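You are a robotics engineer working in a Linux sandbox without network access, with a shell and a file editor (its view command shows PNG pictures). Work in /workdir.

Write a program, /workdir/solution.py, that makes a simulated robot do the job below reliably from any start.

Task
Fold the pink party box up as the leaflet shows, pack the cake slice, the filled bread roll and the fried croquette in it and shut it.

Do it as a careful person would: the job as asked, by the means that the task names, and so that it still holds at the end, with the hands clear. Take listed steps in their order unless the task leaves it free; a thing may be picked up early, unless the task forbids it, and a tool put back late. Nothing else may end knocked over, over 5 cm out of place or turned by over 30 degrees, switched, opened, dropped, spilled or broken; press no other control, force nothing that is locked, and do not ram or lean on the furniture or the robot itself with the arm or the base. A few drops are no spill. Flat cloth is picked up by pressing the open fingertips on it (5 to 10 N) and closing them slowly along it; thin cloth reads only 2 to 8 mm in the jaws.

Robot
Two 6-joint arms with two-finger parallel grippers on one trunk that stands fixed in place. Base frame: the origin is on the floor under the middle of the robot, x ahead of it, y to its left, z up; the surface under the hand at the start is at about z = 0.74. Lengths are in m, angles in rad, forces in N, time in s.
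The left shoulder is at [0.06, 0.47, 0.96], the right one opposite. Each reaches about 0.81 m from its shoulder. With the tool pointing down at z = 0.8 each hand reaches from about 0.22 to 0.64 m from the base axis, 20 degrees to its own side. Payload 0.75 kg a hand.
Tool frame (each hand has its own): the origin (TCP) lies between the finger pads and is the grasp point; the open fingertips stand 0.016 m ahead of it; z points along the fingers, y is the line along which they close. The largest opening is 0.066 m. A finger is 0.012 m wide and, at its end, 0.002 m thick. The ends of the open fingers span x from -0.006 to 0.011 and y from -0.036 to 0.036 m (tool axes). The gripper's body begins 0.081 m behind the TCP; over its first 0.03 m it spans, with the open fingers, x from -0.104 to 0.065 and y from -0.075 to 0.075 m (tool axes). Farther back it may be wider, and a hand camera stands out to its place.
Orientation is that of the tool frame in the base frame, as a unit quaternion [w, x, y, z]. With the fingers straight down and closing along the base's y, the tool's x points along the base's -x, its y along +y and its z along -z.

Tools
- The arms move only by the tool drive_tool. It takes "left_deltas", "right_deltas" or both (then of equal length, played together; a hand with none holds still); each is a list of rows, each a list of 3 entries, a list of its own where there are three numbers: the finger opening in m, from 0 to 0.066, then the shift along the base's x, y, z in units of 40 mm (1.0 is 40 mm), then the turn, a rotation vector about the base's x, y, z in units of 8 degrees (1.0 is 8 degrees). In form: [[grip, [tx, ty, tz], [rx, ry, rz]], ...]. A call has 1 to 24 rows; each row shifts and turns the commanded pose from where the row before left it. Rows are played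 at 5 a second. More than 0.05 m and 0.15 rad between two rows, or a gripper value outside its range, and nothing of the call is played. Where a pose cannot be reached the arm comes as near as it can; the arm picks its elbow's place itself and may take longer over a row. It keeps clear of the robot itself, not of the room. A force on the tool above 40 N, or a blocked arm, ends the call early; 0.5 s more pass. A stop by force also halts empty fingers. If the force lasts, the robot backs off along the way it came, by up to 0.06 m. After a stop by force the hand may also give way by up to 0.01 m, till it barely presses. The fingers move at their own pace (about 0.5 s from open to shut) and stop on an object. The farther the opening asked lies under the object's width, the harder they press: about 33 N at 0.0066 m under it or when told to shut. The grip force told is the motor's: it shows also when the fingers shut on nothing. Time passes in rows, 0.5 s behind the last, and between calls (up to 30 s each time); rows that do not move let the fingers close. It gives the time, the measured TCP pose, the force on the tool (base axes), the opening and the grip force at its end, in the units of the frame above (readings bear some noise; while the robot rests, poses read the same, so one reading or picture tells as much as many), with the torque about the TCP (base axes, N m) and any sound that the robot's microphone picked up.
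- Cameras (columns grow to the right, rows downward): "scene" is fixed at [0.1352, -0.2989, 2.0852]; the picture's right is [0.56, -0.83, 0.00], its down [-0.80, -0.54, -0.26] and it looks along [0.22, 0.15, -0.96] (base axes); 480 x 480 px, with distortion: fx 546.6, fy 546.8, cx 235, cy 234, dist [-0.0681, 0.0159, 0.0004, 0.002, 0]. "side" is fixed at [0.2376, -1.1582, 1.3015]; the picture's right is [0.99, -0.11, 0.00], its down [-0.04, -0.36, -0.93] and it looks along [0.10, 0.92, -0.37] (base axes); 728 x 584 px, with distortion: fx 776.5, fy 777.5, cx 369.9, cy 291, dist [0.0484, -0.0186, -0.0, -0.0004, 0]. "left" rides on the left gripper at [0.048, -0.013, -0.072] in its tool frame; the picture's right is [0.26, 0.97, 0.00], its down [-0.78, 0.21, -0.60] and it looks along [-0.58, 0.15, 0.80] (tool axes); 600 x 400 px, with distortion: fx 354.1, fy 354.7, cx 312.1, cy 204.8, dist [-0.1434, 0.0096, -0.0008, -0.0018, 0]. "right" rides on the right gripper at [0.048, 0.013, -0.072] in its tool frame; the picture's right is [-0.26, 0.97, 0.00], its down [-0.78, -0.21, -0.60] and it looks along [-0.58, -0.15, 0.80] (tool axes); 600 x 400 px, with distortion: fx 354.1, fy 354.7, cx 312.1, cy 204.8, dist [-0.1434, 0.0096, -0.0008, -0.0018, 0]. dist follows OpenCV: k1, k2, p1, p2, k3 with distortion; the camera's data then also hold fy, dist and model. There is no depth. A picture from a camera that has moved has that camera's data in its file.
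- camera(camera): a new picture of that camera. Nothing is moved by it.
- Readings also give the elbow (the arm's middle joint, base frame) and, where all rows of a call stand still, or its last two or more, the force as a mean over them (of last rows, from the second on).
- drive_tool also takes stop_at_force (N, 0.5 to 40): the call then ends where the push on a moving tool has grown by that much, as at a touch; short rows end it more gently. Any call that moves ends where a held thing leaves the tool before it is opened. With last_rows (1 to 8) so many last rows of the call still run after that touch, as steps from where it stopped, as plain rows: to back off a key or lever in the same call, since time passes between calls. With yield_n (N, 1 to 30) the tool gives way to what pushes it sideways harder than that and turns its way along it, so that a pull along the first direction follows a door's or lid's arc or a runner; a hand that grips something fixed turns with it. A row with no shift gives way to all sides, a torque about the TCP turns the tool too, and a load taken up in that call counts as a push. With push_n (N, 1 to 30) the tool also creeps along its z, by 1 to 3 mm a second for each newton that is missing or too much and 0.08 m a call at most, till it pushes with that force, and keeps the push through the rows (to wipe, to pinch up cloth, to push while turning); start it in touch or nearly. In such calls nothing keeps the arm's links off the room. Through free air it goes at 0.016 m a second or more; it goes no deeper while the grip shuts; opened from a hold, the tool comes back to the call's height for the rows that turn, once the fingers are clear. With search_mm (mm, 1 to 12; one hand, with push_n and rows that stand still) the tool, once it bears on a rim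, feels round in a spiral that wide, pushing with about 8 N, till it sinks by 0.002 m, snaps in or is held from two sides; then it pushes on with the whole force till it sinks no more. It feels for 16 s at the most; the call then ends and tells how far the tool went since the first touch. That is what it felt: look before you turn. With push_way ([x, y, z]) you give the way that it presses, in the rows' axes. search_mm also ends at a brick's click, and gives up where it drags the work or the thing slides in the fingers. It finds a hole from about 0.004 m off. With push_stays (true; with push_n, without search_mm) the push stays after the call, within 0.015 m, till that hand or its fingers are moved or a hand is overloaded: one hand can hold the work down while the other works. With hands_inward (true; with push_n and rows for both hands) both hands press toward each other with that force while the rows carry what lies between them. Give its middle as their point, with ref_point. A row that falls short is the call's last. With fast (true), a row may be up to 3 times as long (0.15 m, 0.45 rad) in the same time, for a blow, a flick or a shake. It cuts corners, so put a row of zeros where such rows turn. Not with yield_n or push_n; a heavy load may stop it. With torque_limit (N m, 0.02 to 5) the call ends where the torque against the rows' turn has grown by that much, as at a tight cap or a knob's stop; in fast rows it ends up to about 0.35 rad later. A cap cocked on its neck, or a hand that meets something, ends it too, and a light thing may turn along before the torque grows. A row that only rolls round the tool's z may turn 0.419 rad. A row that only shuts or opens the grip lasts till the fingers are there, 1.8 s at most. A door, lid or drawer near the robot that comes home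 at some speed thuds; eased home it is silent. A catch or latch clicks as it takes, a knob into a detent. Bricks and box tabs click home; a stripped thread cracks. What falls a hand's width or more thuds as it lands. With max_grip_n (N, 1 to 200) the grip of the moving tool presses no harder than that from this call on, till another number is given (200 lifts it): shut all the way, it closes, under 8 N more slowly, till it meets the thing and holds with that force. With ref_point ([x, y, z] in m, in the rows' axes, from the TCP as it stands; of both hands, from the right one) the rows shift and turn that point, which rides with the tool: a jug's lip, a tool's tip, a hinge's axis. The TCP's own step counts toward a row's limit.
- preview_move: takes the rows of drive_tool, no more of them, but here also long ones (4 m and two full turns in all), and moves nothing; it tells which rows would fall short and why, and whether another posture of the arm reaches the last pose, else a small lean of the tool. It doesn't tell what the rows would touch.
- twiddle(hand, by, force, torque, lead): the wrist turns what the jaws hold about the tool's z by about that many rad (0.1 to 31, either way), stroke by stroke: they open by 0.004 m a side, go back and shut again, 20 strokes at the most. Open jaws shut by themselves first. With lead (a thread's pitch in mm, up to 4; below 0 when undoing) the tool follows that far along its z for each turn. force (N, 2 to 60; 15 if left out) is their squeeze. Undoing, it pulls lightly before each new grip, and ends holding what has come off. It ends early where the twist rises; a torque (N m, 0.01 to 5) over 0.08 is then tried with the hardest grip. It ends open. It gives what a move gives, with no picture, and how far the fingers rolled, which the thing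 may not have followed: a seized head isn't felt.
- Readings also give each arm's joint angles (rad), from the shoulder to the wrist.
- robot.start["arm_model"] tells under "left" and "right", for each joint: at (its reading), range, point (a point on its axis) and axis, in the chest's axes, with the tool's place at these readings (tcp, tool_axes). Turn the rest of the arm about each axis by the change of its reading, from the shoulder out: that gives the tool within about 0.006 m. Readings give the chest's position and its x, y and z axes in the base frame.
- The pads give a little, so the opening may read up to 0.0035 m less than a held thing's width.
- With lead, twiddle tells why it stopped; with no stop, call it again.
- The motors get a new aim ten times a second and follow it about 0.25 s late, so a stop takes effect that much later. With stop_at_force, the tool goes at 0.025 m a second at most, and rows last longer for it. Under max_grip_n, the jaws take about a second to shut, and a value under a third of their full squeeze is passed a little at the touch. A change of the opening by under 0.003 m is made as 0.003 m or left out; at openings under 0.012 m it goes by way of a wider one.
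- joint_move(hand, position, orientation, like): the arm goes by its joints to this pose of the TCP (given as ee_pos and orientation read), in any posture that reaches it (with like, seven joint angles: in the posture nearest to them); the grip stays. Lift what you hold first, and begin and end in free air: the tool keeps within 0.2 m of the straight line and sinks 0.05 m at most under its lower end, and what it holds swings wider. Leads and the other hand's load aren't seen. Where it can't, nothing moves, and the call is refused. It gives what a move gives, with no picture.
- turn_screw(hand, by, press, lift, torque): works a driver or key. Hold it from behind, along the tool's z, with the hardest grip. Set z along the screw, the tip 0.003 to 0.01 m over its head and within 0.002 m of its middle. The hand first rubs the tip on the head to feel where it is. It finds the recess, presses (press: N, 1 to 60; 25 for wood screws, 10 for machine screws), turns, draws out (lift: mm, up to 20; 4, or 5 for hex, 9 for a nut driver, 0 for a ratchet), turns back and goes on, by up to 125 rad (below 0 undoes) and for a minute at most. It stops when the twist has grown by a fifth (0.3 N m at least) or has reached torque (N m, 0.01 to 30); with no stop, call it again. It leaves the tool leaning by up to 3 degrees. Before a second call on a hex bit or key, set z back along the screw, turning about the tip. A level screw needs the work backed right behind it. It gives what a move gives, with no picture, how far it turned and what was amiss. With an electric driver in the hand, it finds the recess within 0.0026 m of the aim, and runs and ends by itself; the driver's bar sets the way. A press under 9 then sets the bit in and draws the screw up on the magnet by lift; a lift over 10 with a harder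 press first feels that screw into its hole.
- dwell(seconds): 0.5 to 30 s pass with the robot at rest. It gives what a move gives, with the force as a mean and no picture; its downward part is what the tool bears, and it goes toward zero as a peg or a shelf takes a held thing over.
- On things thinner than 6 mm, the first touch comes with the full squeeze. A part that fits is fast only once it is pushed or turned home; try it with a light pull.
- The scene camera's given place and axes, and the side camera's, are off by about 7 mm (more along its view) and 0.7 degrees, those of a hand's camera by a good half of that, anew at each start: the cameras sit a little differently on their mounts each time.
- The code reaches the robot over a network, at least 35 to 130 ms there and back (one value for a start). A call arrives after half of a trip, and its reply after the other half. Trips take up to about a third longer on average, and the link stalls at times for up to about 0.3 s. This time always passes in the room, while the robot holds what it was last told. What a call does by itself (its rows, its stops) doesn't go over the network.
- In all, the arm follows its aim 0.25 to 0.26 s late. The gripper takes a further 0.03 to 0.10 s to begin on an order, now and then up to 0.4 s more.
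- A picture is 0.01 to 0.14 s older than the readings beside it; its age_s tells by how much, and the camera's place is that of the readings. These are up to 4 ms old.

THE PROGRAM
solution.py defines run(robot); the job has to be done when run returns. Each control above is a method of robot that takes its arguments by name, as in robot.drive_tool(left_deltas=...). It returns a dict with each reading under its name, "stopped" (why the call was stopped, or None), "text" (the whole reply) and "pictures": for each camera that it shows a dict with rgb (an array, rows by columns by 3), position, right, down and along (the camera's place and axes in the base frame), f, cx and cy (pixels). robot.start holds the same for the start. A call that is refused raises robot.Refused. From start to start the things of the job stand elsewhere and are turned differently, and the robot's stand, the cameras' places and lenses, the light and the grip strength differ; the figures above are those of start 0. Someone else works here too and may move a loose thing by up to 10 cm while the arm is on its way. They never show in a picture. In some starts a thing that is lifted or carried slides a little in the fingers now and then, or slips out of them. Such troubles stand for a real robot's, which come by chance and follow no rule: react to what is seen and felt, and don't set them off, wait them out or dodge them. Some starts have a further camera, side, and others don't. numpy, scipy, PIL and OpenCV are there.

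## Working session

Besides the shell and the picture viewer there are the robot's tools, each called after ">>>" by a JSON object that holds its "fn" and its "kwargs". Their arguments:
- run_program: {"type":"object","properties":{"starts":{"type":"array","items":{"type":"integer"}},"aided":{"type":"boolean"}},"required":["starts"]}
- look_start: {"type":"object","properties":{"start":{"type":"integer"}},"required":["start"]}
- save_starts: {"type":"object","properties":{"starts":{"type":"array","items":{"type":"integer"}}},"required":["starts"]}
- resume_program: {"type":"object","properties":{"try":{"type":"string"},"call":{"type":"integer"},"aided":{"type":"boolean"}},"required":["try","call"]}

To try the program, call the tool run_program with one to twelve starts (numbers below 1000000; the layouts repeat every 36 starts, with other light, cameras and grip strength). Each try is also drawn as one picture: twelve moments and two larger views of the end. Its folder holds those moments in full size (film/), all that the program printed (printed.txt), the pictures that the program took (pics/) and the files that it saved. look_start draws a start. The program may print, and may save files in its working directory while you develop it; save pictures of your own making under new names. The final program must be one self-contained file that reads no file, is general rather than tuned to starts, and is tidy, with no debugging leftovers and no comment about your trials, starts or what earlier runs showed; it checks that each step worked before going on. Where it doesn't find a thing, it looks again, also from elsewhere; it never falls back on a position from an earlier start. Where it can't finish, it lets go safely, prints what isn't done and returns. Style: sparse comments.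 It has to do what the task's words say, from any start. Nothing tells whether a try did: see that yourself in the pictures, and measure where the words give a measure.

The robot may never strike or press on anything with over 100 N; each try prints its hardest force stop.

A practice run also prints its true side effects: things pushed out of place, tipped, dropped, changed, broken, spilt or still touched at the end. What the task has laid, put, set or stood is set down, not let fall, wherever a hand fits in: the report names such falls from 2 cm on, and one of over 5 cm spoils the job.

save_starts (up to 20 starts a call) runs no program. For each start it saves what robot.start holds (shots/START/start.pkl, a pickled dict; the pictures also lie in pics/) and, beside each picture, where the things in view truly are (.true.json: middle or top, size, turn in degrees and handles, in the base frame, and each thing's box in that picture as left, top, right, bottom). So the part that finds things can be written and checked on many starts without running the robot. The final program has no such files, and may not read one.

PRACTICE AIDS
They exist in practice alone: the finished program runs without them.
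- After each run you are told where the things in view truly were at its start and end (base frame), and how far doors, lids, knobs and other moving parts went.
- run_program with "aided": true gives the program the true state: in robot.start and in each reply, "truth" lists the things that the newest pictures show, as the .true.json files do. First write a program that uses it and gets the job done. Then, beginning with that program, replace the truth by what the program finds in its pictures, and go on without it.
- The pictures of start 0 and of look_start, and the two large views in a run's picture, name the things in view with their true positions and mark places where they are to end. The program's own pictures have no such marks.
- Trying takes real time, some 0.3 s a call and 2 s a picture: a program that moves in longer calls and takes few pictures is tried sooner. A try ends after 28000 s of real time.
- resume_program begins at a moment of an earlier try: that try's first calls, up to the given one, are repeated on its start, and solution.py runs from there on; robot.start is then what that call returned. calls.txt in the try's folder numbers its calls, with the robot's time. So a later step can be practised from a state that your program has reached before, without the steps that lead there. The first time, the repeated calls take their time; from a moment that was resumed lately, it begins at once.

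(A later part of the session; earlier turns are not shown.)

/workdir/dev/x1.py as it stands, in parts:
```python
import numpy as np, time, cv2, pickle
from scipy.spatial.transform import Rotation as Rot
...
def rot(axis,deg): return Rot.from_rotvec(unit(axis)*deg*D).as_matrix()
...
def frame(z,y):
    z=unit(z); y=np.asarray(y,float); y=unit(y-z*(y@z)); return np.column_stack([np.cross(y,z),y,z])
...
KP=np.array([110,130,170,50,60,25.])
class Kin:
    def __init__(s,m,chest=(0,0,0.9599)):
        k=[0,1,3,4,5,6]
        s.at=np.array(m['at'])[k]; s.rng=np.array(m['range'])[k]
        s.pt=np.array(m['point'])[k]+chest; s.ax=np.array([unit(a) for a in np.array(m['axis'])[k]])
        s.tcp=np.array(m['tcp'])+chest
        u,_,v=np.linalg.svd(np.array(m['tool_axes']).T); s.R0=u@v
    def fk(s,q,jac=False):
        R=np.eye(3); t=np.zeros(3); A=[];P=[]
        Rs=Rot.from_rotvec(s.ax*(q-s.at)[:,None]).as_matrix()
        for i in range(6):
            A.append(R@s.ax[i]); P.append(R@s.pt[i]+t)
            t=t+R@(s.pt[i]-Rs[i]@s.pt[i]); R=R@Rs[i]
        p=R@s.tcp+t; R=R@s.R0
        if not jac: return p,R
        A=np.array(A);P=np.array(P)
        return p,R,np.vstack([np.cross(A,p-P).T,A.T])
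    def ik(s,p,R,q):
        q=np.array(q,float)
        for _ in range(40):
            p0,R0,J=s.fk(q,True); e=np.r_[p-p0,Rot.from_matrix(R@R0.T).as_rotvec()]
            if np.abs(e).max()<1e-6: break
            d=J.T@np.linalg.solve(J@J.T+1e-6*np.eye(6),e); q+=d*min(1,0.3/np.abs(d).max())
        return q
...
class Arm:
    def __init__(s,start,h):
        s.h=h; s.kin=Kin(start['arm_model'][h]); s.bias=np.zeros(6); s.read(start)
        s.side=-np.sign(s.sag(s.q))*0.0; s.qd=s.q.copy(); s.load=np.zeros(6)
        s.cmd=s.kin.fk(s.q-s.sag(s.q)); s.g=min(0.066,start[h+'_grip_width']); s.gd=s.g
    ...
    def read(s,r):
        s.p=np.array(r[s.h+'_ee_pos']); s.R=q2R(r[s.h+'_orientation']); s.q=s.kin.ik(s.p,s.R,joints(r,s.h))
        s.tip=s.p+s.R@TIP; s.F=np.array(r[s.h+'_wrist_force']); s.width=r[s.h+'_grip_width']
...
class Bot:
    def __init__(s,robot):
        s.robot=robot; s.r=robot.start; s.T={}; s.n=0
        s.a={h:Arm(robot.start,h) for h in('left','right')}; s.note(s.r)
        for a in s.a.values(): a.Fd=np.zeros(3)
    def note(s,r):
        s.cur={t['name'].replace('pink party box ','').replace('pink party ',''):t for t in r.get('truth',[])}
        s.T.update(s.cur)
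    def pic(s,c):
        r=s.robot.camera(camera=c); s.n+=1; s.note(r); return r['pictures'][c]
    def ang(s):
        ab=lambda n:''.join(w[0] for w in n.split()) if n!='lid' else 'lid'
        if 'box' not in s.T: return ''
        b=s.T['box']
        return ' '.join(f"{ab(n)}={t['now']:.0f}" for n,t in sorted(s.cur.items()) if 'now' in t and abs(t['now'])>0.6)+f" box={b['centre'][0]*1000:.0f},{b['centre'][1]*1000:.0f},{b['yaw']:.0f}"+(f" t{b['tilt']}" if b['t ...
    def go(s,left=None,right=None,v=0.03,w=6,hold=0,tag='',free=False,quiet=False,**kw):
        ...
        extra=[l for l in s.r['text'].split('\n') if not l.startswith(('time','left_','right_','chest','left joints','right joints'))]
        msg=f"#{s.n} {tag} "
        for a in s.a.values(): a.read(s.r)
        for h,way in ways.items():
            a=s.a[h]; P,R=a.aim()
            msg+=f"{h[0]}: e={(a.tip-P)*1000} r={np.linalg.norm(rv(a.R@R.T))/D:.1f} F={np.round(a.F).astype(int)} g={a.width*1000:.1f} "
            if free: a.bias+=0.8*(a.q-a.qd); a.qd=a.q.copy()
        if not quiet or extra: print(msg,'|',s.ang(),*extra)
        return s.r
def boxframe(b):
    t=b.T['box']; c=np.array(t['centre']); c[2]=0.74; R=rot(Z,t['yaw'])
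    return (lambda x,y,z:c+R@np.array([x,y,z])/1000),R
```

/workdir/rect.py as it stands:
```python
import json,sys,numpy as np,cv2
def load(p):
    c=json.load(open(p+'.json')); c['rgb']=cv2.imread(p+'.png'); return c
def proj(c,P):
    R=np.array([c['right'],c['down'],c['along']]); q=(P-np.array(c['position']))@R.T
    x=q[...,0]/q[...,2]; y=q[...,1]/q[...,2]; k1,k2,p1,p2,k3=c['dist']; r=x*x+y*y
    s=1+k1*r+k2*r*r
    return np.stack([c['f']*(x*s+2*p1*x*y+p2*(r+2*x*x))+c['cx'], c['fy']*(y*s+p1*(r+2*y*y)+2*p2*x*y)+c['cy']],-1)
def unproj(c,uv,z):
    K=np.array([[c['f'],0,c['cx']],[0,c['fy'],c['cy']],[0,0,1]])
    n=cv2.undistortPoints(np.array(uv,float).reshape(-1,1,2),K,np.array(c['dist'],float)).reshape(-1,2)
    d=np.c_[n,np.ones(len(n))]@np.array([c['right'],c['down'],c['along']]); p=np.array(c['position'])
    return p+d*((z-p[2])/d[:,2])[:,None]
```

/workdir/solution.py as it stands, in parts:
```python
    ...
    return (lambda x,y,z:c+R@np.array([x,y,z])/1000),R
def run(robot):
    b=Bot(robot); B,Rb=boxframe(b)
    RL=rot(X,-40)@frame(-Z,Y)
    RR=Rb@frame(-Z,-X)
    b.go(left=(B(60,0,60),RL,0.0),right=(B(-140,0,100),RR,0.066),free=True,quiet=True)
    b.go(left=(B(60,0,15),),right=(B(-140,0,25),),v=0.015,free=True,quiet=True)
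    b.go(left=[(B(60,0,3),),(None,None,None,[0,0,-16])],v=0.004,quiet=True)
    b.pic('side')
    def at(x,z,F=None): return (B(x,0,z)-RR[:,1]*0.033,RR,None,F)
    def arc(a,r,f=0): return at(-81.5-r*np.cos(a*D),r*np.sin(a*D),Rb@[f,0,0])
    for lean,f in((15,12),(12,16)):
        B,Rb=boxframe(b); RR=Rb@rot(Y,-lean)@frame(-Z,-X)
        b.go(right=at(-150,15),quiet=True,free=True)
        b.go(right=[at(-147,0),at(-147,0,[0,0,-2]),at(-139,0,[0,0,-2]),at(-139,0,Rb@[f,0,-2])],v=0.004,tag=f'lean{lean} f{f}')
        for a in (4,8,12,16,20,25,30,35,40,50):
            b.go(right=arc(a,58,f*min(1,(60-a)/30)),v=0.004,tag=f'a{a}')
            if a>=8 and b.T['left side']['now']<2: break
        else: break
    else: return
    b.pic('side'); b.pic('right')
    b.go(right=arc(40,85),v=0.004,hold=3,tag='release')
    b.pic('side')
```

View /workdir/v/a.png

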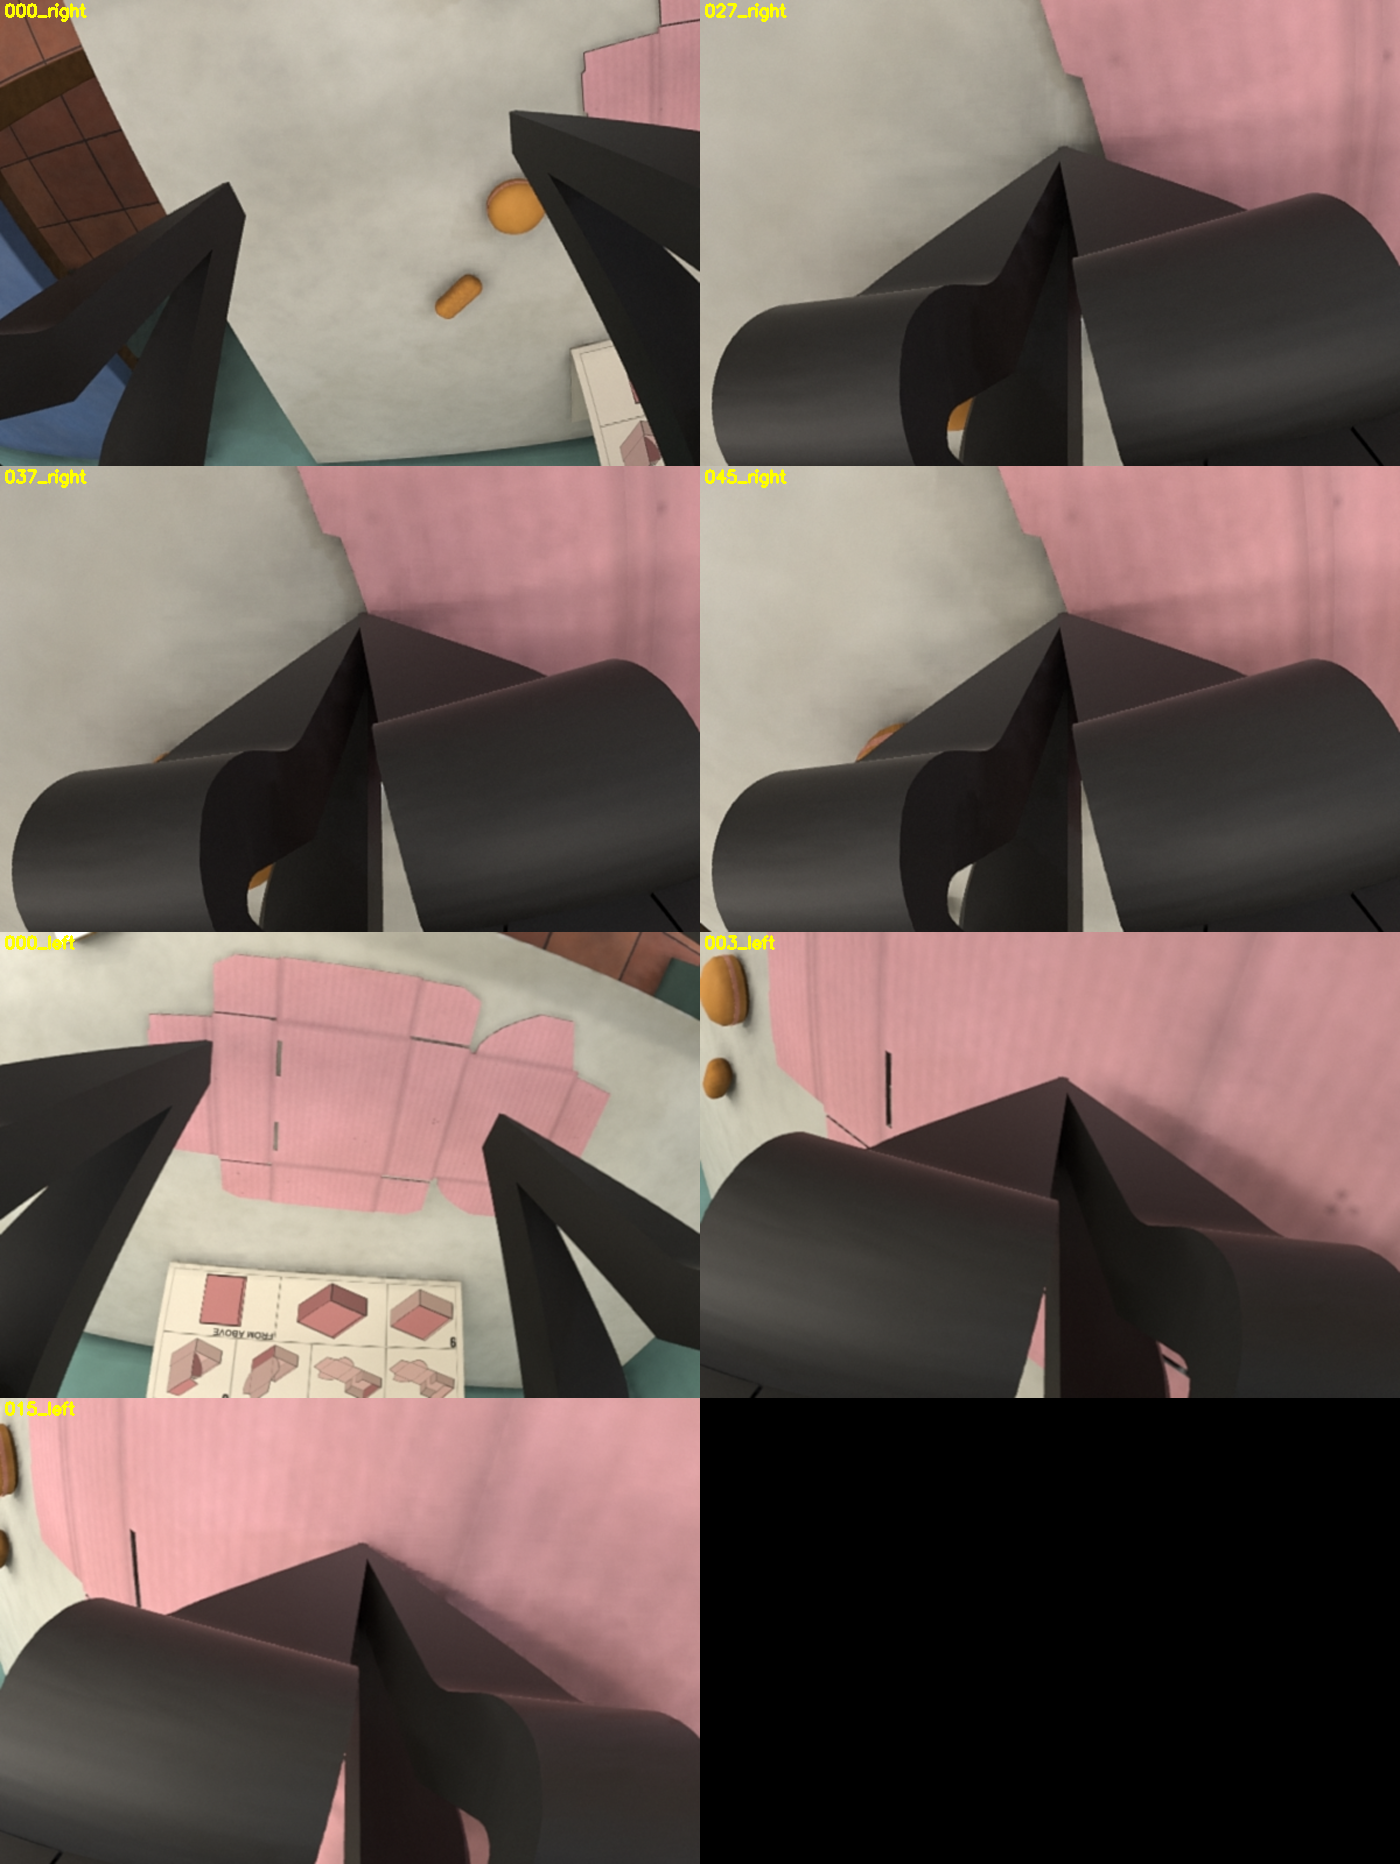

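```bash
cd /workdir && cat runs/014_start0/calls.txt | head -8 && python3 - <<'E'
s=open('dev/x1.py').read()
s=s.replace("import numpy as np, time, cv2, pickle","import numpy as np, time, cv2, pickle, base64, copy")
s=s.replace("""        for a in s.a.values(): a.Fd=np.zeros(3)
""","""        for a in s.a.values(): a.Fd=np.zeros(3)
        s.log={}; s.mem={}
        if STATE:
            st=pickle.loads(base64.b64decode(STATE)); s.n=st['n']; s.T=st['T']; s.mem=st['mem']
            for h in s.a: s.a[h].__dict__.update(st[h])
    def keep(s):
        s.log[s.n]=copy.deepcopy(dict(n=s.n,T=s.T,mem=s.mem,**{h:{k:v for k,v in a.__dict__.items() if k!='kin'} for h,a in s.a.items()}))
    def dump(s): pickle.dump(s.log,open('state.pkl','wb'))
""")
s=s.replace("s.n+=1; s.note(r); return r['pictures'][c]","s.n+=1; s.note(r); s.keep(); return r['pictures'][c]")
s=s.replace("        return s.r\ndef boxframe","        s.keep(); return s.r\ndef boxframe")
s=s.replace("s.a={h:Arm(robot.start,h)","s.a={h:Arm(robot.start,h)")
s=s.replace("s.kin=Kin(start['arm_model'][h])","s.kin=Kin(start.get('arm_model',MODEL)[h])")
import pickle
m=pickle.load(open('shots/0/start.pkl','rb'))['arm_model']
print(m)
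s=s.replace("class Kin:",f"MODEL={m!r}\nclass Kin:",1)
s+="""
def run(robot):
    b=Bot(robot)
    try: job(b)
    finally: b.dump()
"""
open('dev/x2.py','w').write(s)
E
cat > build.py <<'E'
import sys,glob,pickle,base64
# build.py lib exp [run call]
st=None
if len(sys.argv)>3:
    d=sorted(glob.glob(f'runs/{sys.argv[3]}*'))[0]
    f=glob.glob(d+'/**/state.pkl',recursive=True)[0]
    st=base64.b64encode(pickle.dumps(pickle.load(open(f,'rb'))[int(sys.argv[4])])).decode()
src=f'STATE={st!r}\n'+''.join(open(f'dev/{n}.py').read() for n in sys.argv[1].split(',')+[sys.argv[2]])
compile(src,'solution.py','exec'); open('solution.py','w').write(src)
E
cat > dev/e5.py <<'E'
def job(b):
    B,Rb=boxframe(b)
    RL=rot(X,-40)@frame(-Z,Y)
    RR=Rb@rot(Y,-12)@frame(-Z,-X)
    b.go(left=(B(60,0,60),RL,0.0),right=(B(-140,0,100),RR,0.066),free=True,quiet=True)
    def at(x,z,F=None): return (B(x,0,z)-RR[:,1]*0.033,RR,None,F)
    def arc(a,r,f=0): return at(-81.5-r*np.cos(a*D),r*np.sin(a*D),Rb@[f,0,0])
    b.go(left=(B(60,0,15),),right=at(-150,15),v=0.015,free=True,quiet=True)
    b.go(left=[(B(60,0,3),),(None,None,None,[0,0,-18])],v=0.004,quiet=True)
    b.pic('side')
    f=17
    b.go(right=[at(-147,0),at(-147,0,[0,0,-2]),at(-139,0,[0,0,-2]),at(-139,0,Rb@[f,0,-2])],v=0.004,tag='push')
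    for a in (8,16,22,28):
        b.go(right=arc(a,58,f*min(1,(50-a)/30)),v=0.004,tag=f'a{a}')
    B,Rb=boxframe(b)
    for x,z in((-128,24),(-122,20),(-116,20)):
        b.go(right=at(x,z,Rb@[8,0,0]),v=0.003,tag=f'x{x}')
    b.pic('side'); b.pic('right')
    b.go(right=at(-150,10),v=0.005,hold=3,tag='release')
    b.pic('side')
E
python3 build.py x2 e5
```

```text
1 3.8 s drive_tool
2 5.6 s drive_tool
3 7.8 s drive_tool
4 7.8 s camera
5 9.0 s drive_tool
6 11.6 s drive_tool
7 12.6 s drive_tool
8 13.6 s drive_tool
{'left': {'at': [1.1123, 0.76672, 0.0, 0.36669, 0.0007, 2.03244, 1.10671], 'range': [[-3.05433, 3.05433], [-1.81514, 1.22173], [0.0, 0.0], [0.03491, 3.10669], [-3.05433, 3.05433], [-1.8326, 2.19911], [-3.05433, 3.05433]], 'point': [[0.06, 0.47, -0.0481], [0.06, 0.47, 0.0], [0.06, 0.47, 0.0], [0.1711, 0.2449, 0.1747], [0.2513, 0.0824, 0.2594], [0.2914, 0.0012, 0.3018], [0.2902, 0.0034, 0.1971]], 'axis': [[0.0, 0.0, -1.0], [0.8967, 0.4426, 0.0], [0.0, 0.0, 0.0], [0.8967, 0.4426, 0.0], [-0.4009, 0.8123, -0.4235], [0.8969, 0.4423, -0.0006], [0.0113, -0.0215, 0.9997]], 'slides': [False, False, False, False, False, False, False], 'tcp': [0.2892, 0.0055, 0.1021], 'tool_axes': [[-0.9999, 0.0051, 0.0106], [0.0053, 0.9998, 0.0214], [-0.0105, 0.0215, -0.9997]]}, 'right': {'at': [0.4934, -0.07941, 0.0, 1.91515, -0.00052, 1.32628, 0.48817], 'range': [[-3.05433, 3.05433], [-1.81514, 1.22173], [0.0, 0.0], [0.03491, 3.10669], [-3.05433, 3.05433], [-1.8326, 2.19911], [-3.05433, 3.05433]], 'point': [[0.06, -0.47, -0.048], [0.06, -0.47, 0.0], [0.06, -0.47, 0.0], [0.0913, -0.4532, 0.3038], [0.2613, -0.3617, 0.2514], [0.3463, -0.316, 0.2252], [0.3445, -0.3171, 0.1205]], 'axis': [[0.0, 0.0, 1.0], [-0.4736, 0.8807, 0.0], [0.0, 0.0, 0.0], [-0.4736, 0.8807, 0.0], [0.85, 0.4571, -0.2619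], [-0.4737, 0.8807, -0.0005], [-0.0178, -0.0101, -0.9998]], 'slides': [False, False, False, False, False, False, False], 'tcp': [0.3429, -0.318, 0.0255], 'tool_axes': [[-0.9998, -0.0044, 0.017], [-0.0046, 0.9999, -0.01], [-0.017, -0.0101, -0.9998]]}}
```

>>> {"fn": "run_program", "kwargs": {"starts": [0], "aided": true}}

```text
start 0: the program ran to its end; ended at 22 s after 16 calls; force stops 0; side effects: cajita is still touched; picture: runs/015_start0/film.png
truly, at the start (base frame, m): pink party box middle [0.442, 0.023, 0.741], turned 6.0 degrees; cake slice middle [0.299, -0.232, 0.754], turned -64.0 degrees; pink party box inside top [0.442, 0.025, 0.743], turned 6.0 degrees; filled bread roll middle [0.508, -0.228, 0.754], turned -114.0 degrees; fried croquette middle [0.609, -0.286, 0.75], turned 136.0 degrees; pink party box left side middle [0.332, 0.012, 0.741], turned to -0.0 degrees (shut 90.0, open 0.0); pink party box inner wall middle [0.459, -0.136, 0.741], turned to -0.0 degrees (shut 90.0, open 0.0); pink party box left front ear middle [0.342, -0.08, 0.741], turned to -0.0 degrees (shut 90.0, open 0.0); pink party box left back ear middle [0.322, 0.104, 0.741], turned to 0.0 degrees (shut 90.0, open 0.0); pink party box wall top middle [0.455, -0.104, 0.741], turned to -0.0 degrees (shut 90.0, open 0.0); pink party box front wall middle [0.452, -0.072, 0.741], turned to -0.0 degrees (shut 90.0, open 0.0); pink party box back wall middle [0.432, 0.119, 0.741], turned to -0.0 degrees (shut 90.0, open 0.0); pink party box left lid wing middle [0.324, 0.201, 0.741], turned to 0.0 degrees (shut 90.0, open 0.0); pink party box lid middle [0.422, 0.209, 0.741], turned to -0.0 degrees (shut 90.0, open 0.0); pink party box right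 side middle [0.552, 0.035, 0.741], turned to -0.0 degrees (shut 90.0, open 0.0); pink party box right front ear middle [0.562, -0.057, 0.741], turned to -0.0 degrees (shut 90.0, open 0.0)
truly, at the end (base frame, m): pink party box middle [0.451, 0.029, 0.741], turned 3.0 degrees; cake slice middle [0.299, -0.232, 0.754], turned -64.0 degrees; pink party box inside top [0.451, 0.031, 0.743], turned 3.0 degrees; filled bread roll middle [0.508, -0.228, 0.754], turned -114.0 degrees; fried croquette middle [0.609, -0.286, 0.75], turned 136.0 degrees; pink party box left side middle [0.341, 0.024, 0.747], turned to 10.0 degrees (shut 90.0, open 0.0); pink party box right side middle [0.561, 0.035, 0.742], turned to 0.0 degrees (shut 90.0, open 0.0); pink party box left front ear middle [0.346, -0.069, 0.747], turned to 0.0 degrees (shut 90.0, open 0.0); pink party box right back ear middle [0.557, 0.127, 0.742], turned to 0.0 degrees (shut 90.0, open 0.0); pink party box left back ear middle [0.336, 0.116, 0.747], turned to 0.0 degrees (shut 90.0, open 0.0); pink party box back wall middle [0.446, 0.125, 0.741], turned to 0.0 degrees (shut 90.0, open 0.0); pink party box right front ear middle [0.566, -0.058, 0.742], turned to 0.0 degrees (shut 90.0, open 0.0); pink party box front wall middle [0.456, -0.067, 0.742], turned to 0.1 degrees (shut 90.0, open 0.0); pink party box wall top middle [0.457, -0.099, 0.742], turned to 0.0 degrees (shut 90.0, open 0.0); pink party box inner wall middle [0.459, -0.131, 0.742], turned to -0.0 degrees (shut 90.0, open 0.0); pink party box right lid wing middle [0.54, 0.223, 0.742], turned to 0.0 degrees (shut 90.0, open 0.0)
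truly, parts that move: pink party box left side turns from 90 (shut) to 0 (open) degrees: -0 at the start, -0 to 32.1 on the way, 10 at the end; pink party box inner wall turns from 90 (shut) to 0 (open) degrees: -0 at the start, -0 to -0 on the way, -0 at the end; pink party box left front ear turns from 90 (shut) to 0 (open) degrees: -0 at the start, -0 to -0 on the way, 0 at the end; pink party box left back ear turns from 90 (shut) to 0 (open) degrees: 0 at the start, 0 to 0 on the way, 0 at the end; pink party box wall top turns from 90 (shut) to 0 (open) degrees: -0 at the start, -0 to -0 on the way, 0 at the end; pink party box front wall turns from 90 (shut) to 0 (open) degrees: -0 at the start, -0 to 0.1 on the way, 0.1 at the end; pink party box back wall turns from 90 (shut) to 0 (open) degrees: -0 at the start, -0 to -0 on the way, 0 at the end; pink party box left lid wing turns from 90 (shut) to 0 (open) degrees: 0 at the start, 0 to 0 on the way, 0 at the end
#5 push r: e=[2.7 4.7 1. ] r=0.8 F=[-14  -8   2] g=66.1  |  box=445,24,5
#6 a8 r: e=[5.3 5.  0.6] r=1.1 F=[-12  -1  -6] g=66.1  | ls=8 box=448,25,6
#7 a16 r: e=[6.2 5.3 3.7] r=1.6 F=[-13  -2  -4] g=66.1  | ls=19 box=448,25,6
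#8 a22 r: e=[6.7 5.5 4. ] r=1.8 F=[-12  -2  -2] g=66.1  | ls=26 box=448,25,5
#9 a28 r: e=[7.1 5.5 4.3] r=1.6 F=[-8  0 -4] g=66.1  | ls=32 box=448,25,5
#10 x-128 r: e=[-3.   3.5  5.5] r=0.4 F=[-16 -15   6] g=66.1  | ls=31 box=449,26,5
#11 x-122 r: e=[-10.2   8.2   5. ] r=1.0 F=[-19 -14   8] g=66.1  | ls=26 box=450,28,4
#12 x-116 r: e=[-15.6  10.6   5.4] r=1.4 F=[-19 -16   6] g=66.1  | ls=26 box=451,29,3
#15 release r: e=[-0.8  0.8 -3.6] r=0.1 F=[ 5 10 -3] g=66.1  | ls=10 box=451,29,3
```

```bash
cd /workdir && ls runs/015_start0 && cat > dev/e6.py <<'E'
def job(b):
    b.pic('side')
    B,Rb=boxframe(b)
    RR=Rb@rot(Y,-42)@frame(-Z,-X)
    def at(x,z,F=None): return (B(x,0,z)-RR[:,1]*0.033,RR,None,F)
    def arc(a,r,f=0): return at(-81.5-r*np.cos(a*D)-2*np.sin(a*D),1.5+r*np.sin(a*D)-2*np.cos(a*D),Rb@[f*np.sin(a*D),0,f*np.cos(a*D)])
    b.go(right=at(-152,12),free=True,v=0.01,w=4,tag='pre')
    b.go(right=[at(-150,2),at(-133,2)],v=0.004,tag='under')
    b.pic('side')
    a0=5
    for top,back in((60,15),(90,35),(120,50),(150,60)):
        for a in range(a0+15,top+1,15):
            b.go(right=[arc(a-7,48,3),arc(a,48,3)],v=0.005,tag=f'a{a}',quiet=a<top-20)
        b.go(right=arc(top,48,3),v=0.005,hold=3,tag='top')
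        b.pic('side')
        b.go(right=[arc(a,48) for a in range(top,back-1,-10)],v=0.008,hold=3,tag='back')
        a0=back-back%15
E
python3 build.py x2 e6 015 16
```

```text
calls.txt
film
film.png
pics
printed.txt
solution.py
state.pkl
```

>>> {"fn": "resume_program", "kwargs": {"try": "015_start0", "call": 16, "aided": true}}

```text
start 0: the program ran to its end; ended at 77 s after 37 calls; force stops 0; side effects: cajita is still touched; picture: runs/016_start0/film.png
truly, at the start (base frame, m): pink party box middle [0.442, 0.023, 0.741], turned 6.0 degrees; cake slice middle [0.299, -0.232, 0.754], turned -64.0 degrees; pink party box inside top [0.442, 0.025, 0.743], turned 6.0 degrees; filled bread roll middle [0.508, -0.228, 0.754], turned -114.0 degrees; fried croquette middle [0.609, -0.286, 0.75], turned 136.0 degrees; pink party box left side middle [0.332, 0.012, 0.741], turned to -0.0 degrees (shut 90.0, open 0.0); pink party box inner wall middle [0.459, -0.136, 0.741], turned to -0.0 degrees (shut 90.0, open 0.0); pink party box left front ear middle [0.342, -0.08, 0.741], turned to -0.0 degrees (shut 90.0, open 0.0); pink party box left back ear middle [0.322, 0.104, 0.741], turned to 0.0 degrees (shut 90.0, open 0.0); pink party box wall top middle [0.455, -0.104, 0.741], turned to -0.0 degrees (shut 90.0, open 0.0); pink party box front wall middle [0.452, -0.072, 0.741], turned to -0.0 degrees (shut 90.0, open 0.0); pink party box back wall middle [0.432, 0.119, 0.741], turned to -0.0 degrees (shut 90.0, open 0.0); pink party box left lid wing middle [0.324, 0.201, 0.741], turned to 0.0 degrees (shut 90.0, open 0.0); pink party box lid middle [0.422, 0.209, 0.741], turned to -0.0 degrees (shut 90.0, open 0.0); pink party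 box right side middle [0.552, 0.035, 0.741], turned to -0.0 degrees (shut 90.0, open 0.0); pink party box right front ear middle [0.562, -0.057, 0.741], turned to -0.0 degrees (shut 90.0, open 0.0)
truly, at the end (base frame, m): pink party box middle [0.451, 0.029, 0.741], turned 3.0 degrees; cake slice middle [0.299, -0.232, 0.754], turned -64.0 degrees; pink party box inside top [0.451, 0.031, 0.743], turned 3.0 degrees; filled bread roll middle [0.508, -0.228, 0.754], turned -114.0 degrees; fried croquette middle [0.609, -0.286, 0.75], turned 136.0 degrees; pink party box left side middle [0.364, 0.025, 0.77], turned to 80.0 degrees (shut 90.0, open 0.0); pink party box right side middle [0.561, 0.035, 0.742], turned to 0.0 degrees (shut 90.0, open 0.0); pink party box right back ear middle [0.557, 0.127, 0.742], turned to 0.0 degrees (shut 90.0, open 0.0); pink party box left back ear middle [0.356, 0.117, 0.769], turned to -7.0 degrees (shut 90.0, open 0.0); pink party box back wall middle [0.446, 0.125, 0.741], turned to 0.0 degrees (shut 90.0, open 0.0); pink party box left front ear middle [0.366, -0.068, 0.769], turned to -7.1 degrees (shut 90.0, open 0.0); pink party box right front ear middle [0.566, -0.058, 0.742], turned to 0.0 degrees (shut 90.0, open 0.0); pink party box front wall middle [0.456, -0.067, 0.742], turned to 0.0 degrees (shut 90.0, open 0.0); pink party box wall top middle [0.457, -0.099, 0.742], turned to -0.0 degrees (shut 90.0, open 0.0); pink party box inner wall middle [0.459, -0.131, 0.742], turned to -0.0 degrees (shut 90.0, open 0.0); pink party box right lid wing middle [0.539, 0.223, 0.742], turned to 0.0 degrees (shut 90.0, open 0.0)
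truly, parts that move: pink party box left side turns from 90 (shut) to 0 (open) degrees: -0 at the start, -0 to 144.3 on the way, 80 at the end; pink party box inner wall turns from 90 (shut) to 0 (open) degrees: -0 at the start, -0 to -0 on the way, -0 at the end; pink party box left front ear turns from 90 (shut) to 0 (open) degrees: -0 at the start, -21.4 to -0 on the way, -7.1 at the end; pink party box left back ear turns from 90 (shut) to 0 (open) degrees: 0 at the start, -21.4 to 0 on the way, -7 at the end; pink party box wall top turns from 90 (shut) to 0 (open) degrees: -0 at the start, -0 to -0 on the way, -0 at the end; pink party box front wall turns from 90 (shut) to 0 (open) degrees: -0 at the start, -0 to 0.1 on the way, 0 at the end; pink party box back wall turns from 90 (shut) to 0 (open) degrees: -0 at the start, -0 to -0 on the way, 0 at the end; pink party box left lid wing turns from 90 (shut) to 0 (open) degrees: 0 at the start, 0 to 0 on the way, 0 at the end
#18 pre r: e=[-0.5  1.  -1.2] r=0.5 F=[1 2 2] g=66.1  | ls=10 box=451,29,3
#19 under r: e=[-1.   1.1  0.1] r=0.4 F=[-4 -8  3] g=66.1  | ls=11 box=451,29,3
#23 a50 r: e=[-1.6  0.9 -1.3] r=0.2 F=[-3  0 -8] g=66.1  | ls=50 box=451,29,3
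#24 top r: e=[-1.1  0.5 -0.7] r=0.2 F=[-2 -1 -7] g=66.1  | ls=60 box=451,29,3
#26 back r: e=[-0.1 -0.4  1.1] r=0.3 F=[1 0 3] g=66.1  | ls=28 box=451,29,3
#30 a75 r: e=[-0.5 -1.   0.1] r=0.2 F=[-6 -8 -1] g=66.1  | ls=75 box=451,29,3
#31 a90 r: e=[-0.9 -0.9  0.2] r=0.3 F=[ -6 -10   1] g=66.1  | ls=88 box=451,29,3
#32 top r: e=[-0.5 -0.9  0.3] r=0.3 F=[ -6 -10   0] g=66.1  | ls=89 box=451,29,3
#34 back r: e=[0.3 0.1 1.6] r=0.3 F=[1 2 2] g=66.1  | ls=46 box=451,29,3
#39 a105 r: e=[-1.4  0.8  0.5] r=0.2 F=[ -7 -10   2] g=66.1  | ls=102 box=451,29,3
#40 a120 r: e=[-1.3  0.8 -0.9] r=0.1 F=[-6 -8  3] g=66.1  | ls=116 box=451,29,3
#41 top r: e=[-1.   0.8 -1.1] r=0.1 F=[-6 -9  3] g=66.1  | ls=117 box=451,29,3
#43 back r: e=[-0.6 -0.9 -2.2] r=0.1 F=[ 2  7 -1] g=66.1  | ls=63 box=451,29,3
#49 a135 r: e=[ 0.2 -0.1 -1.1] r=0.2 F=[-6 -8  4] g=65.7  | ls=133 box=451,29,3
#50 a150 r: e=[-1.7  0.1  2.3] r=0.3 F=[-10 -14  11] g=65.7  | lbe=-15 lfe=-15 ls=143 box=451,29,3
#51 top r: e=[-0.8  0.2  1.3] r=0.2 F=[ -8 -11   9] g=65.7  | lbe=-21 lfe=-21 ls=144 box=451,29,3
#53 back r: e=[-0.7 -2.4 -3. ] r=0.3 F=[ 4  8 -4] g=66.1  | lbe=-7 lfe=-7 ls=80 box=451,29,3
```

```bash
cd /workdir && head -3 runs/016_start0/calls.txt; tail -2 runs/016_start0/calls.txt; cat > dev/e7.py <<'E'
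def job(b):
    b.pic('side')
    B,Rb=boxframe(b)
    RR=Rb@rot(Y,-42)@frame(-Z,-X)
    def at(x,z,F=None): return (B(x,0,z)-RR[:,1]*0.033,RR,None,F)
    def arc(a,r,f=0): return at(-81.5-r*np.cos(a*D)-2*np.sin(a*D),1.5+r*np.sin(a*D)-2*np.cos(a*D),Rb@[f*np.sin(a*D),0,f*np.cos(a*D)])
    def wait(t):
        b.note(b.robot.dwell(seconds=t)); b.n+=1; print('waited',t,b.ang())
    for t in (0,0,0,10,30):
        b.go(right=[arc(a,48,3) for a in range(60,121,10)],v=0.01,hold=2,tag='top')
        if t: wait(t)
        b.go(right=[arc(a,48) for a in range(110,49,-10)],v=0.01,hold=2,tag='back')
    wait(30)
E
python3 build.py x2 e7 016 43
```

```text
1 4.0 s drive_tool
2 5.8 s drive_tool
3 8.0 s drive_tool
52 72.0 s camera
53 77.0 s drive_tool
```

>>> {"fn": "resume_program", "kwargs": {"try": "016_start0", "call": 43, "aided": true}}

```text
start 0: the program ran to its end; ended at 157 s after 14 calls; force stops 0; side effects: cajita is still touched; picture: runs/017_start0/film.png
truly, at the start (base frame, m): pink party box middle [0.442, 0.023, 0.741], turned 6.0 degrees; cake slice middle [0.299, -0.232, 0.754], turned -64.0 degrees; pink party box inside top [0.442, 0.025, 0.743], turned 6.0 degrees; filled bread roll middle [0.508, -0.228, 0.754], turned -114.0 degrees; fried croquette middle [0.609, -0.286, 0.75], turned 136.0 degrees; pink party box left side middle [0.332, 0.012, 0.741], turned to -0.0 degrees (shut 90.0, open 0.0); pink party box inner wall middle [0.459, -0.136, 0.741], turned to -0.0 degrees (shut 90.0, open 0.0); pink party box left front ear middle [0.342, -0.08, 0.741], turned to -0.0 degrees (shut 90.0, open 0.0); pink party box left back ear middle [0.322, 0.104, 0.741], turned to 0.0 degrees (shut 90.0, open 0.0); pink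 party box wall top middle [0.455, -0.104, 0.741], turned to -0.0 degrees (shut 90.0, open 0.0); pink party box front wall middle [0.452, -0.072, 0.741], turned to -0.0 degrees (shut 90.0, open 0.0); pink party box back wall middle [0.432, 0.119, 0.741], turned to -0.0 degrees (shut 90.0, open 0.0); pink party box left lid wing middle [0.324, 0.201, 0.741], turned to 0.0 degrees (shut 90.0, open 0.0); pink party box lid middle [0.422, 0.209, 0.741], turned to -0.0 degrees (shut 90.0, open 0.0); pink party box right side middle [0.552, 0.035, 0.741], turned to -0.0 degrees (shut 90.0, open 0.0); pink party box right front ear middle [0.562, -0.057, 0.741], turned to -0.0 degrees (shut 90.0, open 0.0)
truly, at the end (base frame, m): pink party box middle [0.451, 0.029, 0.741], turned 3.0 degrees; cake slice middle [0.299, -0.232, 0.754], turned -64.0 degrees; pink party box inside top [0.45, 0.03, 0.743], turned 3.0 degrees; filled bread roll middle [0.508, -0.228, 0.754], turned -114.0 degrees; fried croquette middle [0.609, -0.286, 0.75], turned 136.0 degrees; pink party box left side middle [0.36, 0.024, 0.769], turned to 72.6 degrees (shut 90.0, open 0.0); pink party box right side middle [0.561, 0.034, 0.742], turned to 0.0 degrees (shut 90.0, open 0.0); pink party box right back ear middle [0.556, 0.127, 0.742], turned to 0.0 degrees (shut 90.0, open 0.0); pink party box left back ear middle [0.356, 0.117, 0.769], turned to 0.0 degrees (shut 90.0, open 0.0); pink party box back wall middle [0.446, 0.124, 0.741], turned to 0.0 degrees (shut 90.0, open 0.0); pink party box left front ear middle [0.365, -0.068, 0.769], turned to 0.0 degrees (shut 90.0, open 0.0); pink party box right front ear middle [0.566, -0.058, 0.742], turned to 0.0 degrees (shut 90.0, open 0.0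); pink party box front wall middle [0.455, -0.067, 0.742], turned to 0.1 degrees (shut 90.0, open 0.0); pink party box wall top middle [0.457, -0.099, 0.742], turned to -0.0 degrees (shut 90.0, open 0.0); pink party box inner wall middle [0.459, -0.131, 0.742], turned to -0.0 degrees (shut 90.0, open 0.0); pink party box right lid wing middle [0.539, 0.223, 0.742], turned to 0.0 degrees (shut 90.0, open 0.0)
truly, parts that move: pink party box left side turns from 90 (shut) to 0 (open) degrees: -0 at the start, -0 to 123.1 on the way, 72.6 at the end; pink party box inner wall turns from 90 (shut) to 0 (open) degrees: -0 at the start, -0 to -0 on the way, -0 at the end; pink party box left front ear turns from 90 (shut) to 0 (open) degrees: -0 at the start, -0 to -0 on the way, 0 at the end; pink party box left back ear turns from 90 (shut) to 0 (open) degrees: 0 at the start, 0 to 0 on the way, 0 at the end; pink party box wall top turns from 90 (shut) to 0 (open) degrees: -0 at the start, -0 to -0 on the way, -0 at the end; pink party box front wall turns from 90 (shut) to 0 (open) degrees: -0 at the start, -0 to 0.1 on the way, 0.1 at the end; pink party box back wall turns from 90 (shut) to 0 (open) degrees: -0 at the start, -0 to -0 on the way, 0 at the end; pink party box left lid wing turns from 90 (shut) to 0 (open) degrees: 0 at the start, 0 to 0 on the way, 0 at the end
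#45 top r: e=[ 0.4 -1.7 -0.3] r=0.4 F=[-6 -9  4] g=66.1  | ls=118 box=451,29,3
#46 back r: e=[-0.5 -0.3 -1.5] r=0.1 F=[2 5 0] g=66.1  | ls=65 box=451,29,3
#47 top r: e=[ 0.4 -1.1 -0.7] r=0.1 F=[-6 -9  2] g=66.1  | ls=118 box=451,29,3
#48 back r: e=[-1.1 -1.6 -3.5] r=0.3 F=[ 1  7 -2] g=66.1  | ls=66 box=451,29,3
#49 top r: e=[ 1.4 -1.  -0.2] r=0.2 F=[-6 -9  3] g=66.1  | ls=119 box=451,29,3
#50 back r: e=[ 0.7 -0.5 -3.2] r=0.2 F=[ 2  7 -1] g=66.1  | ls=68 box=451,29,3
#51 top r: e=[ 1.4 -1.3  0.6] r=0.3 F=[-7 -9  3] g=66.1  | ls=119 box=451,29,3
waited 10 ls=120 box=451,29,3
#53 back r: e=[-1.6 -0.7 -1.5] r=0.3 F=[2 7 0] g=66.1  | ls=71 box=451,29,3
#54 top r: e=[ 3.  -1.9  0.1] r=0.1 F=[-6 -8  4] g=66.1  | ls=120 box=451,29,3
waited 30 ls=123 box=451,29,3
#56 back r: e=[-0.9 -0.8 -1.1] r=0.2 F=[ 2  6 -1] g=66.1  | ls=73 box=451,29,3
waited 30 ls=73 box=451,29,3
```

```bash
cd /workdir && python3 - <<'E'
import json,glob,numpy as np,cv2
from rect import *
ims=[]
for s in range(36):
    T={}
    for f in glob.glob(f'shots/{s}/pics/*.true.json'):
        t=json.load(open(f))
        for x in (t if isinstance(t,list) else t.get('things',t)): T[x['name']]=x
    b=T['pink party box']
    print(s,[int(v*1000) for v in b['centre'][:2]],int(b['yaw']),' '.join(str([int(v*1000) for v in T[n]['centre'][:2]]) if n in T else '?' for n in('cake slice','filled bread roll','fried croquette')))
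    c=load(f'shots/{s}/pics/000_scene')
    k=0.19
    xs,ys=np.meshgrid(0.95-np.arange(int(850*k))/k/1000,0.70-np.arange(int(1250*k))/k/1000,indexing='ij')
    uv=proj(c,np.stack([xs,ys,xs*0+0.74],-1)).astype(np.float32)
    im=cv2.remap(c['rgb'],uv[...,0],uv[...,1],cv2.INTER_AREA)
    im=np.clip(im*(170/np.percentile(im,80)),0,255).astype(np.uint8)
    for x in(0.184,0.52): cv2.line(im,(0,int((0.95-x)*k*1000)),(12,int((0.95-x)*k*1000)),(0,255,0),1);cv2.line(im,(225,int((0.95-x)*k*1000)),(240,int((0.95-x)*k*1000)),(0,255,0),1)
    cv2.line(im,(int(0.7*k*1000),0),(int(0.7*k*1000),10),(0,255,0),1)
    cv2.putText(im,str(s),(2,14),0,0.5,(0,0,255),2); ims.append(im)
cv2.imwrite('v/a.png',np.vstack([np.hstack(ims[i:i+6]) for i in range(0,36,6)]))
E
```

```text
0 [442, 23] 6 [299, -232] [508, -228] [609, -286]
1 [387, 149] -9 [549, -69] [313, -157] [393, -122]
2 [382, 255] 25 [501, -18] [510, -121] [299, 43]
3 [360, 214] 160 [309, -135] [353, -237] [440, -207]
4 [396, 163] -23 [328, -167] [528, -35] [497, -146]
5 [333, 250] 1 [332, -127] [354, -29] [482, 16]
6 [425, 331] -1 [605, -90] [520, 44] [521, -44]
7 [395, 75] -41 [608, -82] [376, -224] [498, -189]
8 [377, 191] -33 [581, -144] [367, -286] [469, -195]
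9 [465, 232] 18 [613, -191] [304, -179] [613, -79]
10 [509, 270] -27 [323, -122] [503, -162] [549, -72]
11 [364, 63] 30 [473, -237] [383, -184] [287, -167]
12 [329, 137] -19 [303, -178] [547, -56] [478, -228]
13 [298, 2] -8 [498, -76] [272, -262] [346, -310]
14 [466, 1] -12 [413, -314] [321, -221] [571, -281]
15 [326, 35] 21 [519, -127] [466, -207] [306, -233]
16 [331, 101] -21 [385, -242] [496, -93] [525, -169]
17 [440, 62] -28 [513, -279] [299, -198] [492, -164]
18 [422, 68] -13 [298, -186] [481, -311] [600, -202]
19 [448, 253] -1 [439, -148] [281, 33] [367, -63]
20 [416, 217] -21 [309, -79] [413, -154] [427, -46]
21 [472, 189] -17 [353, -209] [432, -88] [516, -133]
22 [405, 223] -14 [309, 11] [416, -60] [538, 4]
23 [364, 12] -17 [566, -82] [422, -280] [276, -225]
24 [474, 79] -16 [419, -181] [566, -198] [304, -164]
25 [433, 354] 8 [477, -20] [484, -132] [607, -107]
26 [308, 177] 16 [483, -268] [394, -119] [503, -88]
27 [480, 304] -168 [511, -99] [516, -189] [597, -166]
28 [444, 129] 26 [441, -206] [598, -184] [448, -141]
29 [484, 316] 176 [382, -93] [474, -166] [571, -125]
30 [445, 61] 13 [466, -290] [340, -273] [434, -205]
31 [432, 37] 21 [371, -201] [539, -250] [398, -309]
32 [493, 139] -1 [417, -167] [523, -259] [368, -266]
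33 [505, 196] -19 [299, -15] [477, -49] [581, -170]
34 [304, 119] -9 [326, -173] [438, -114] [291, -304]
35 [440, 63] 15 [307, -374] [394, -287] [474, -214]
```

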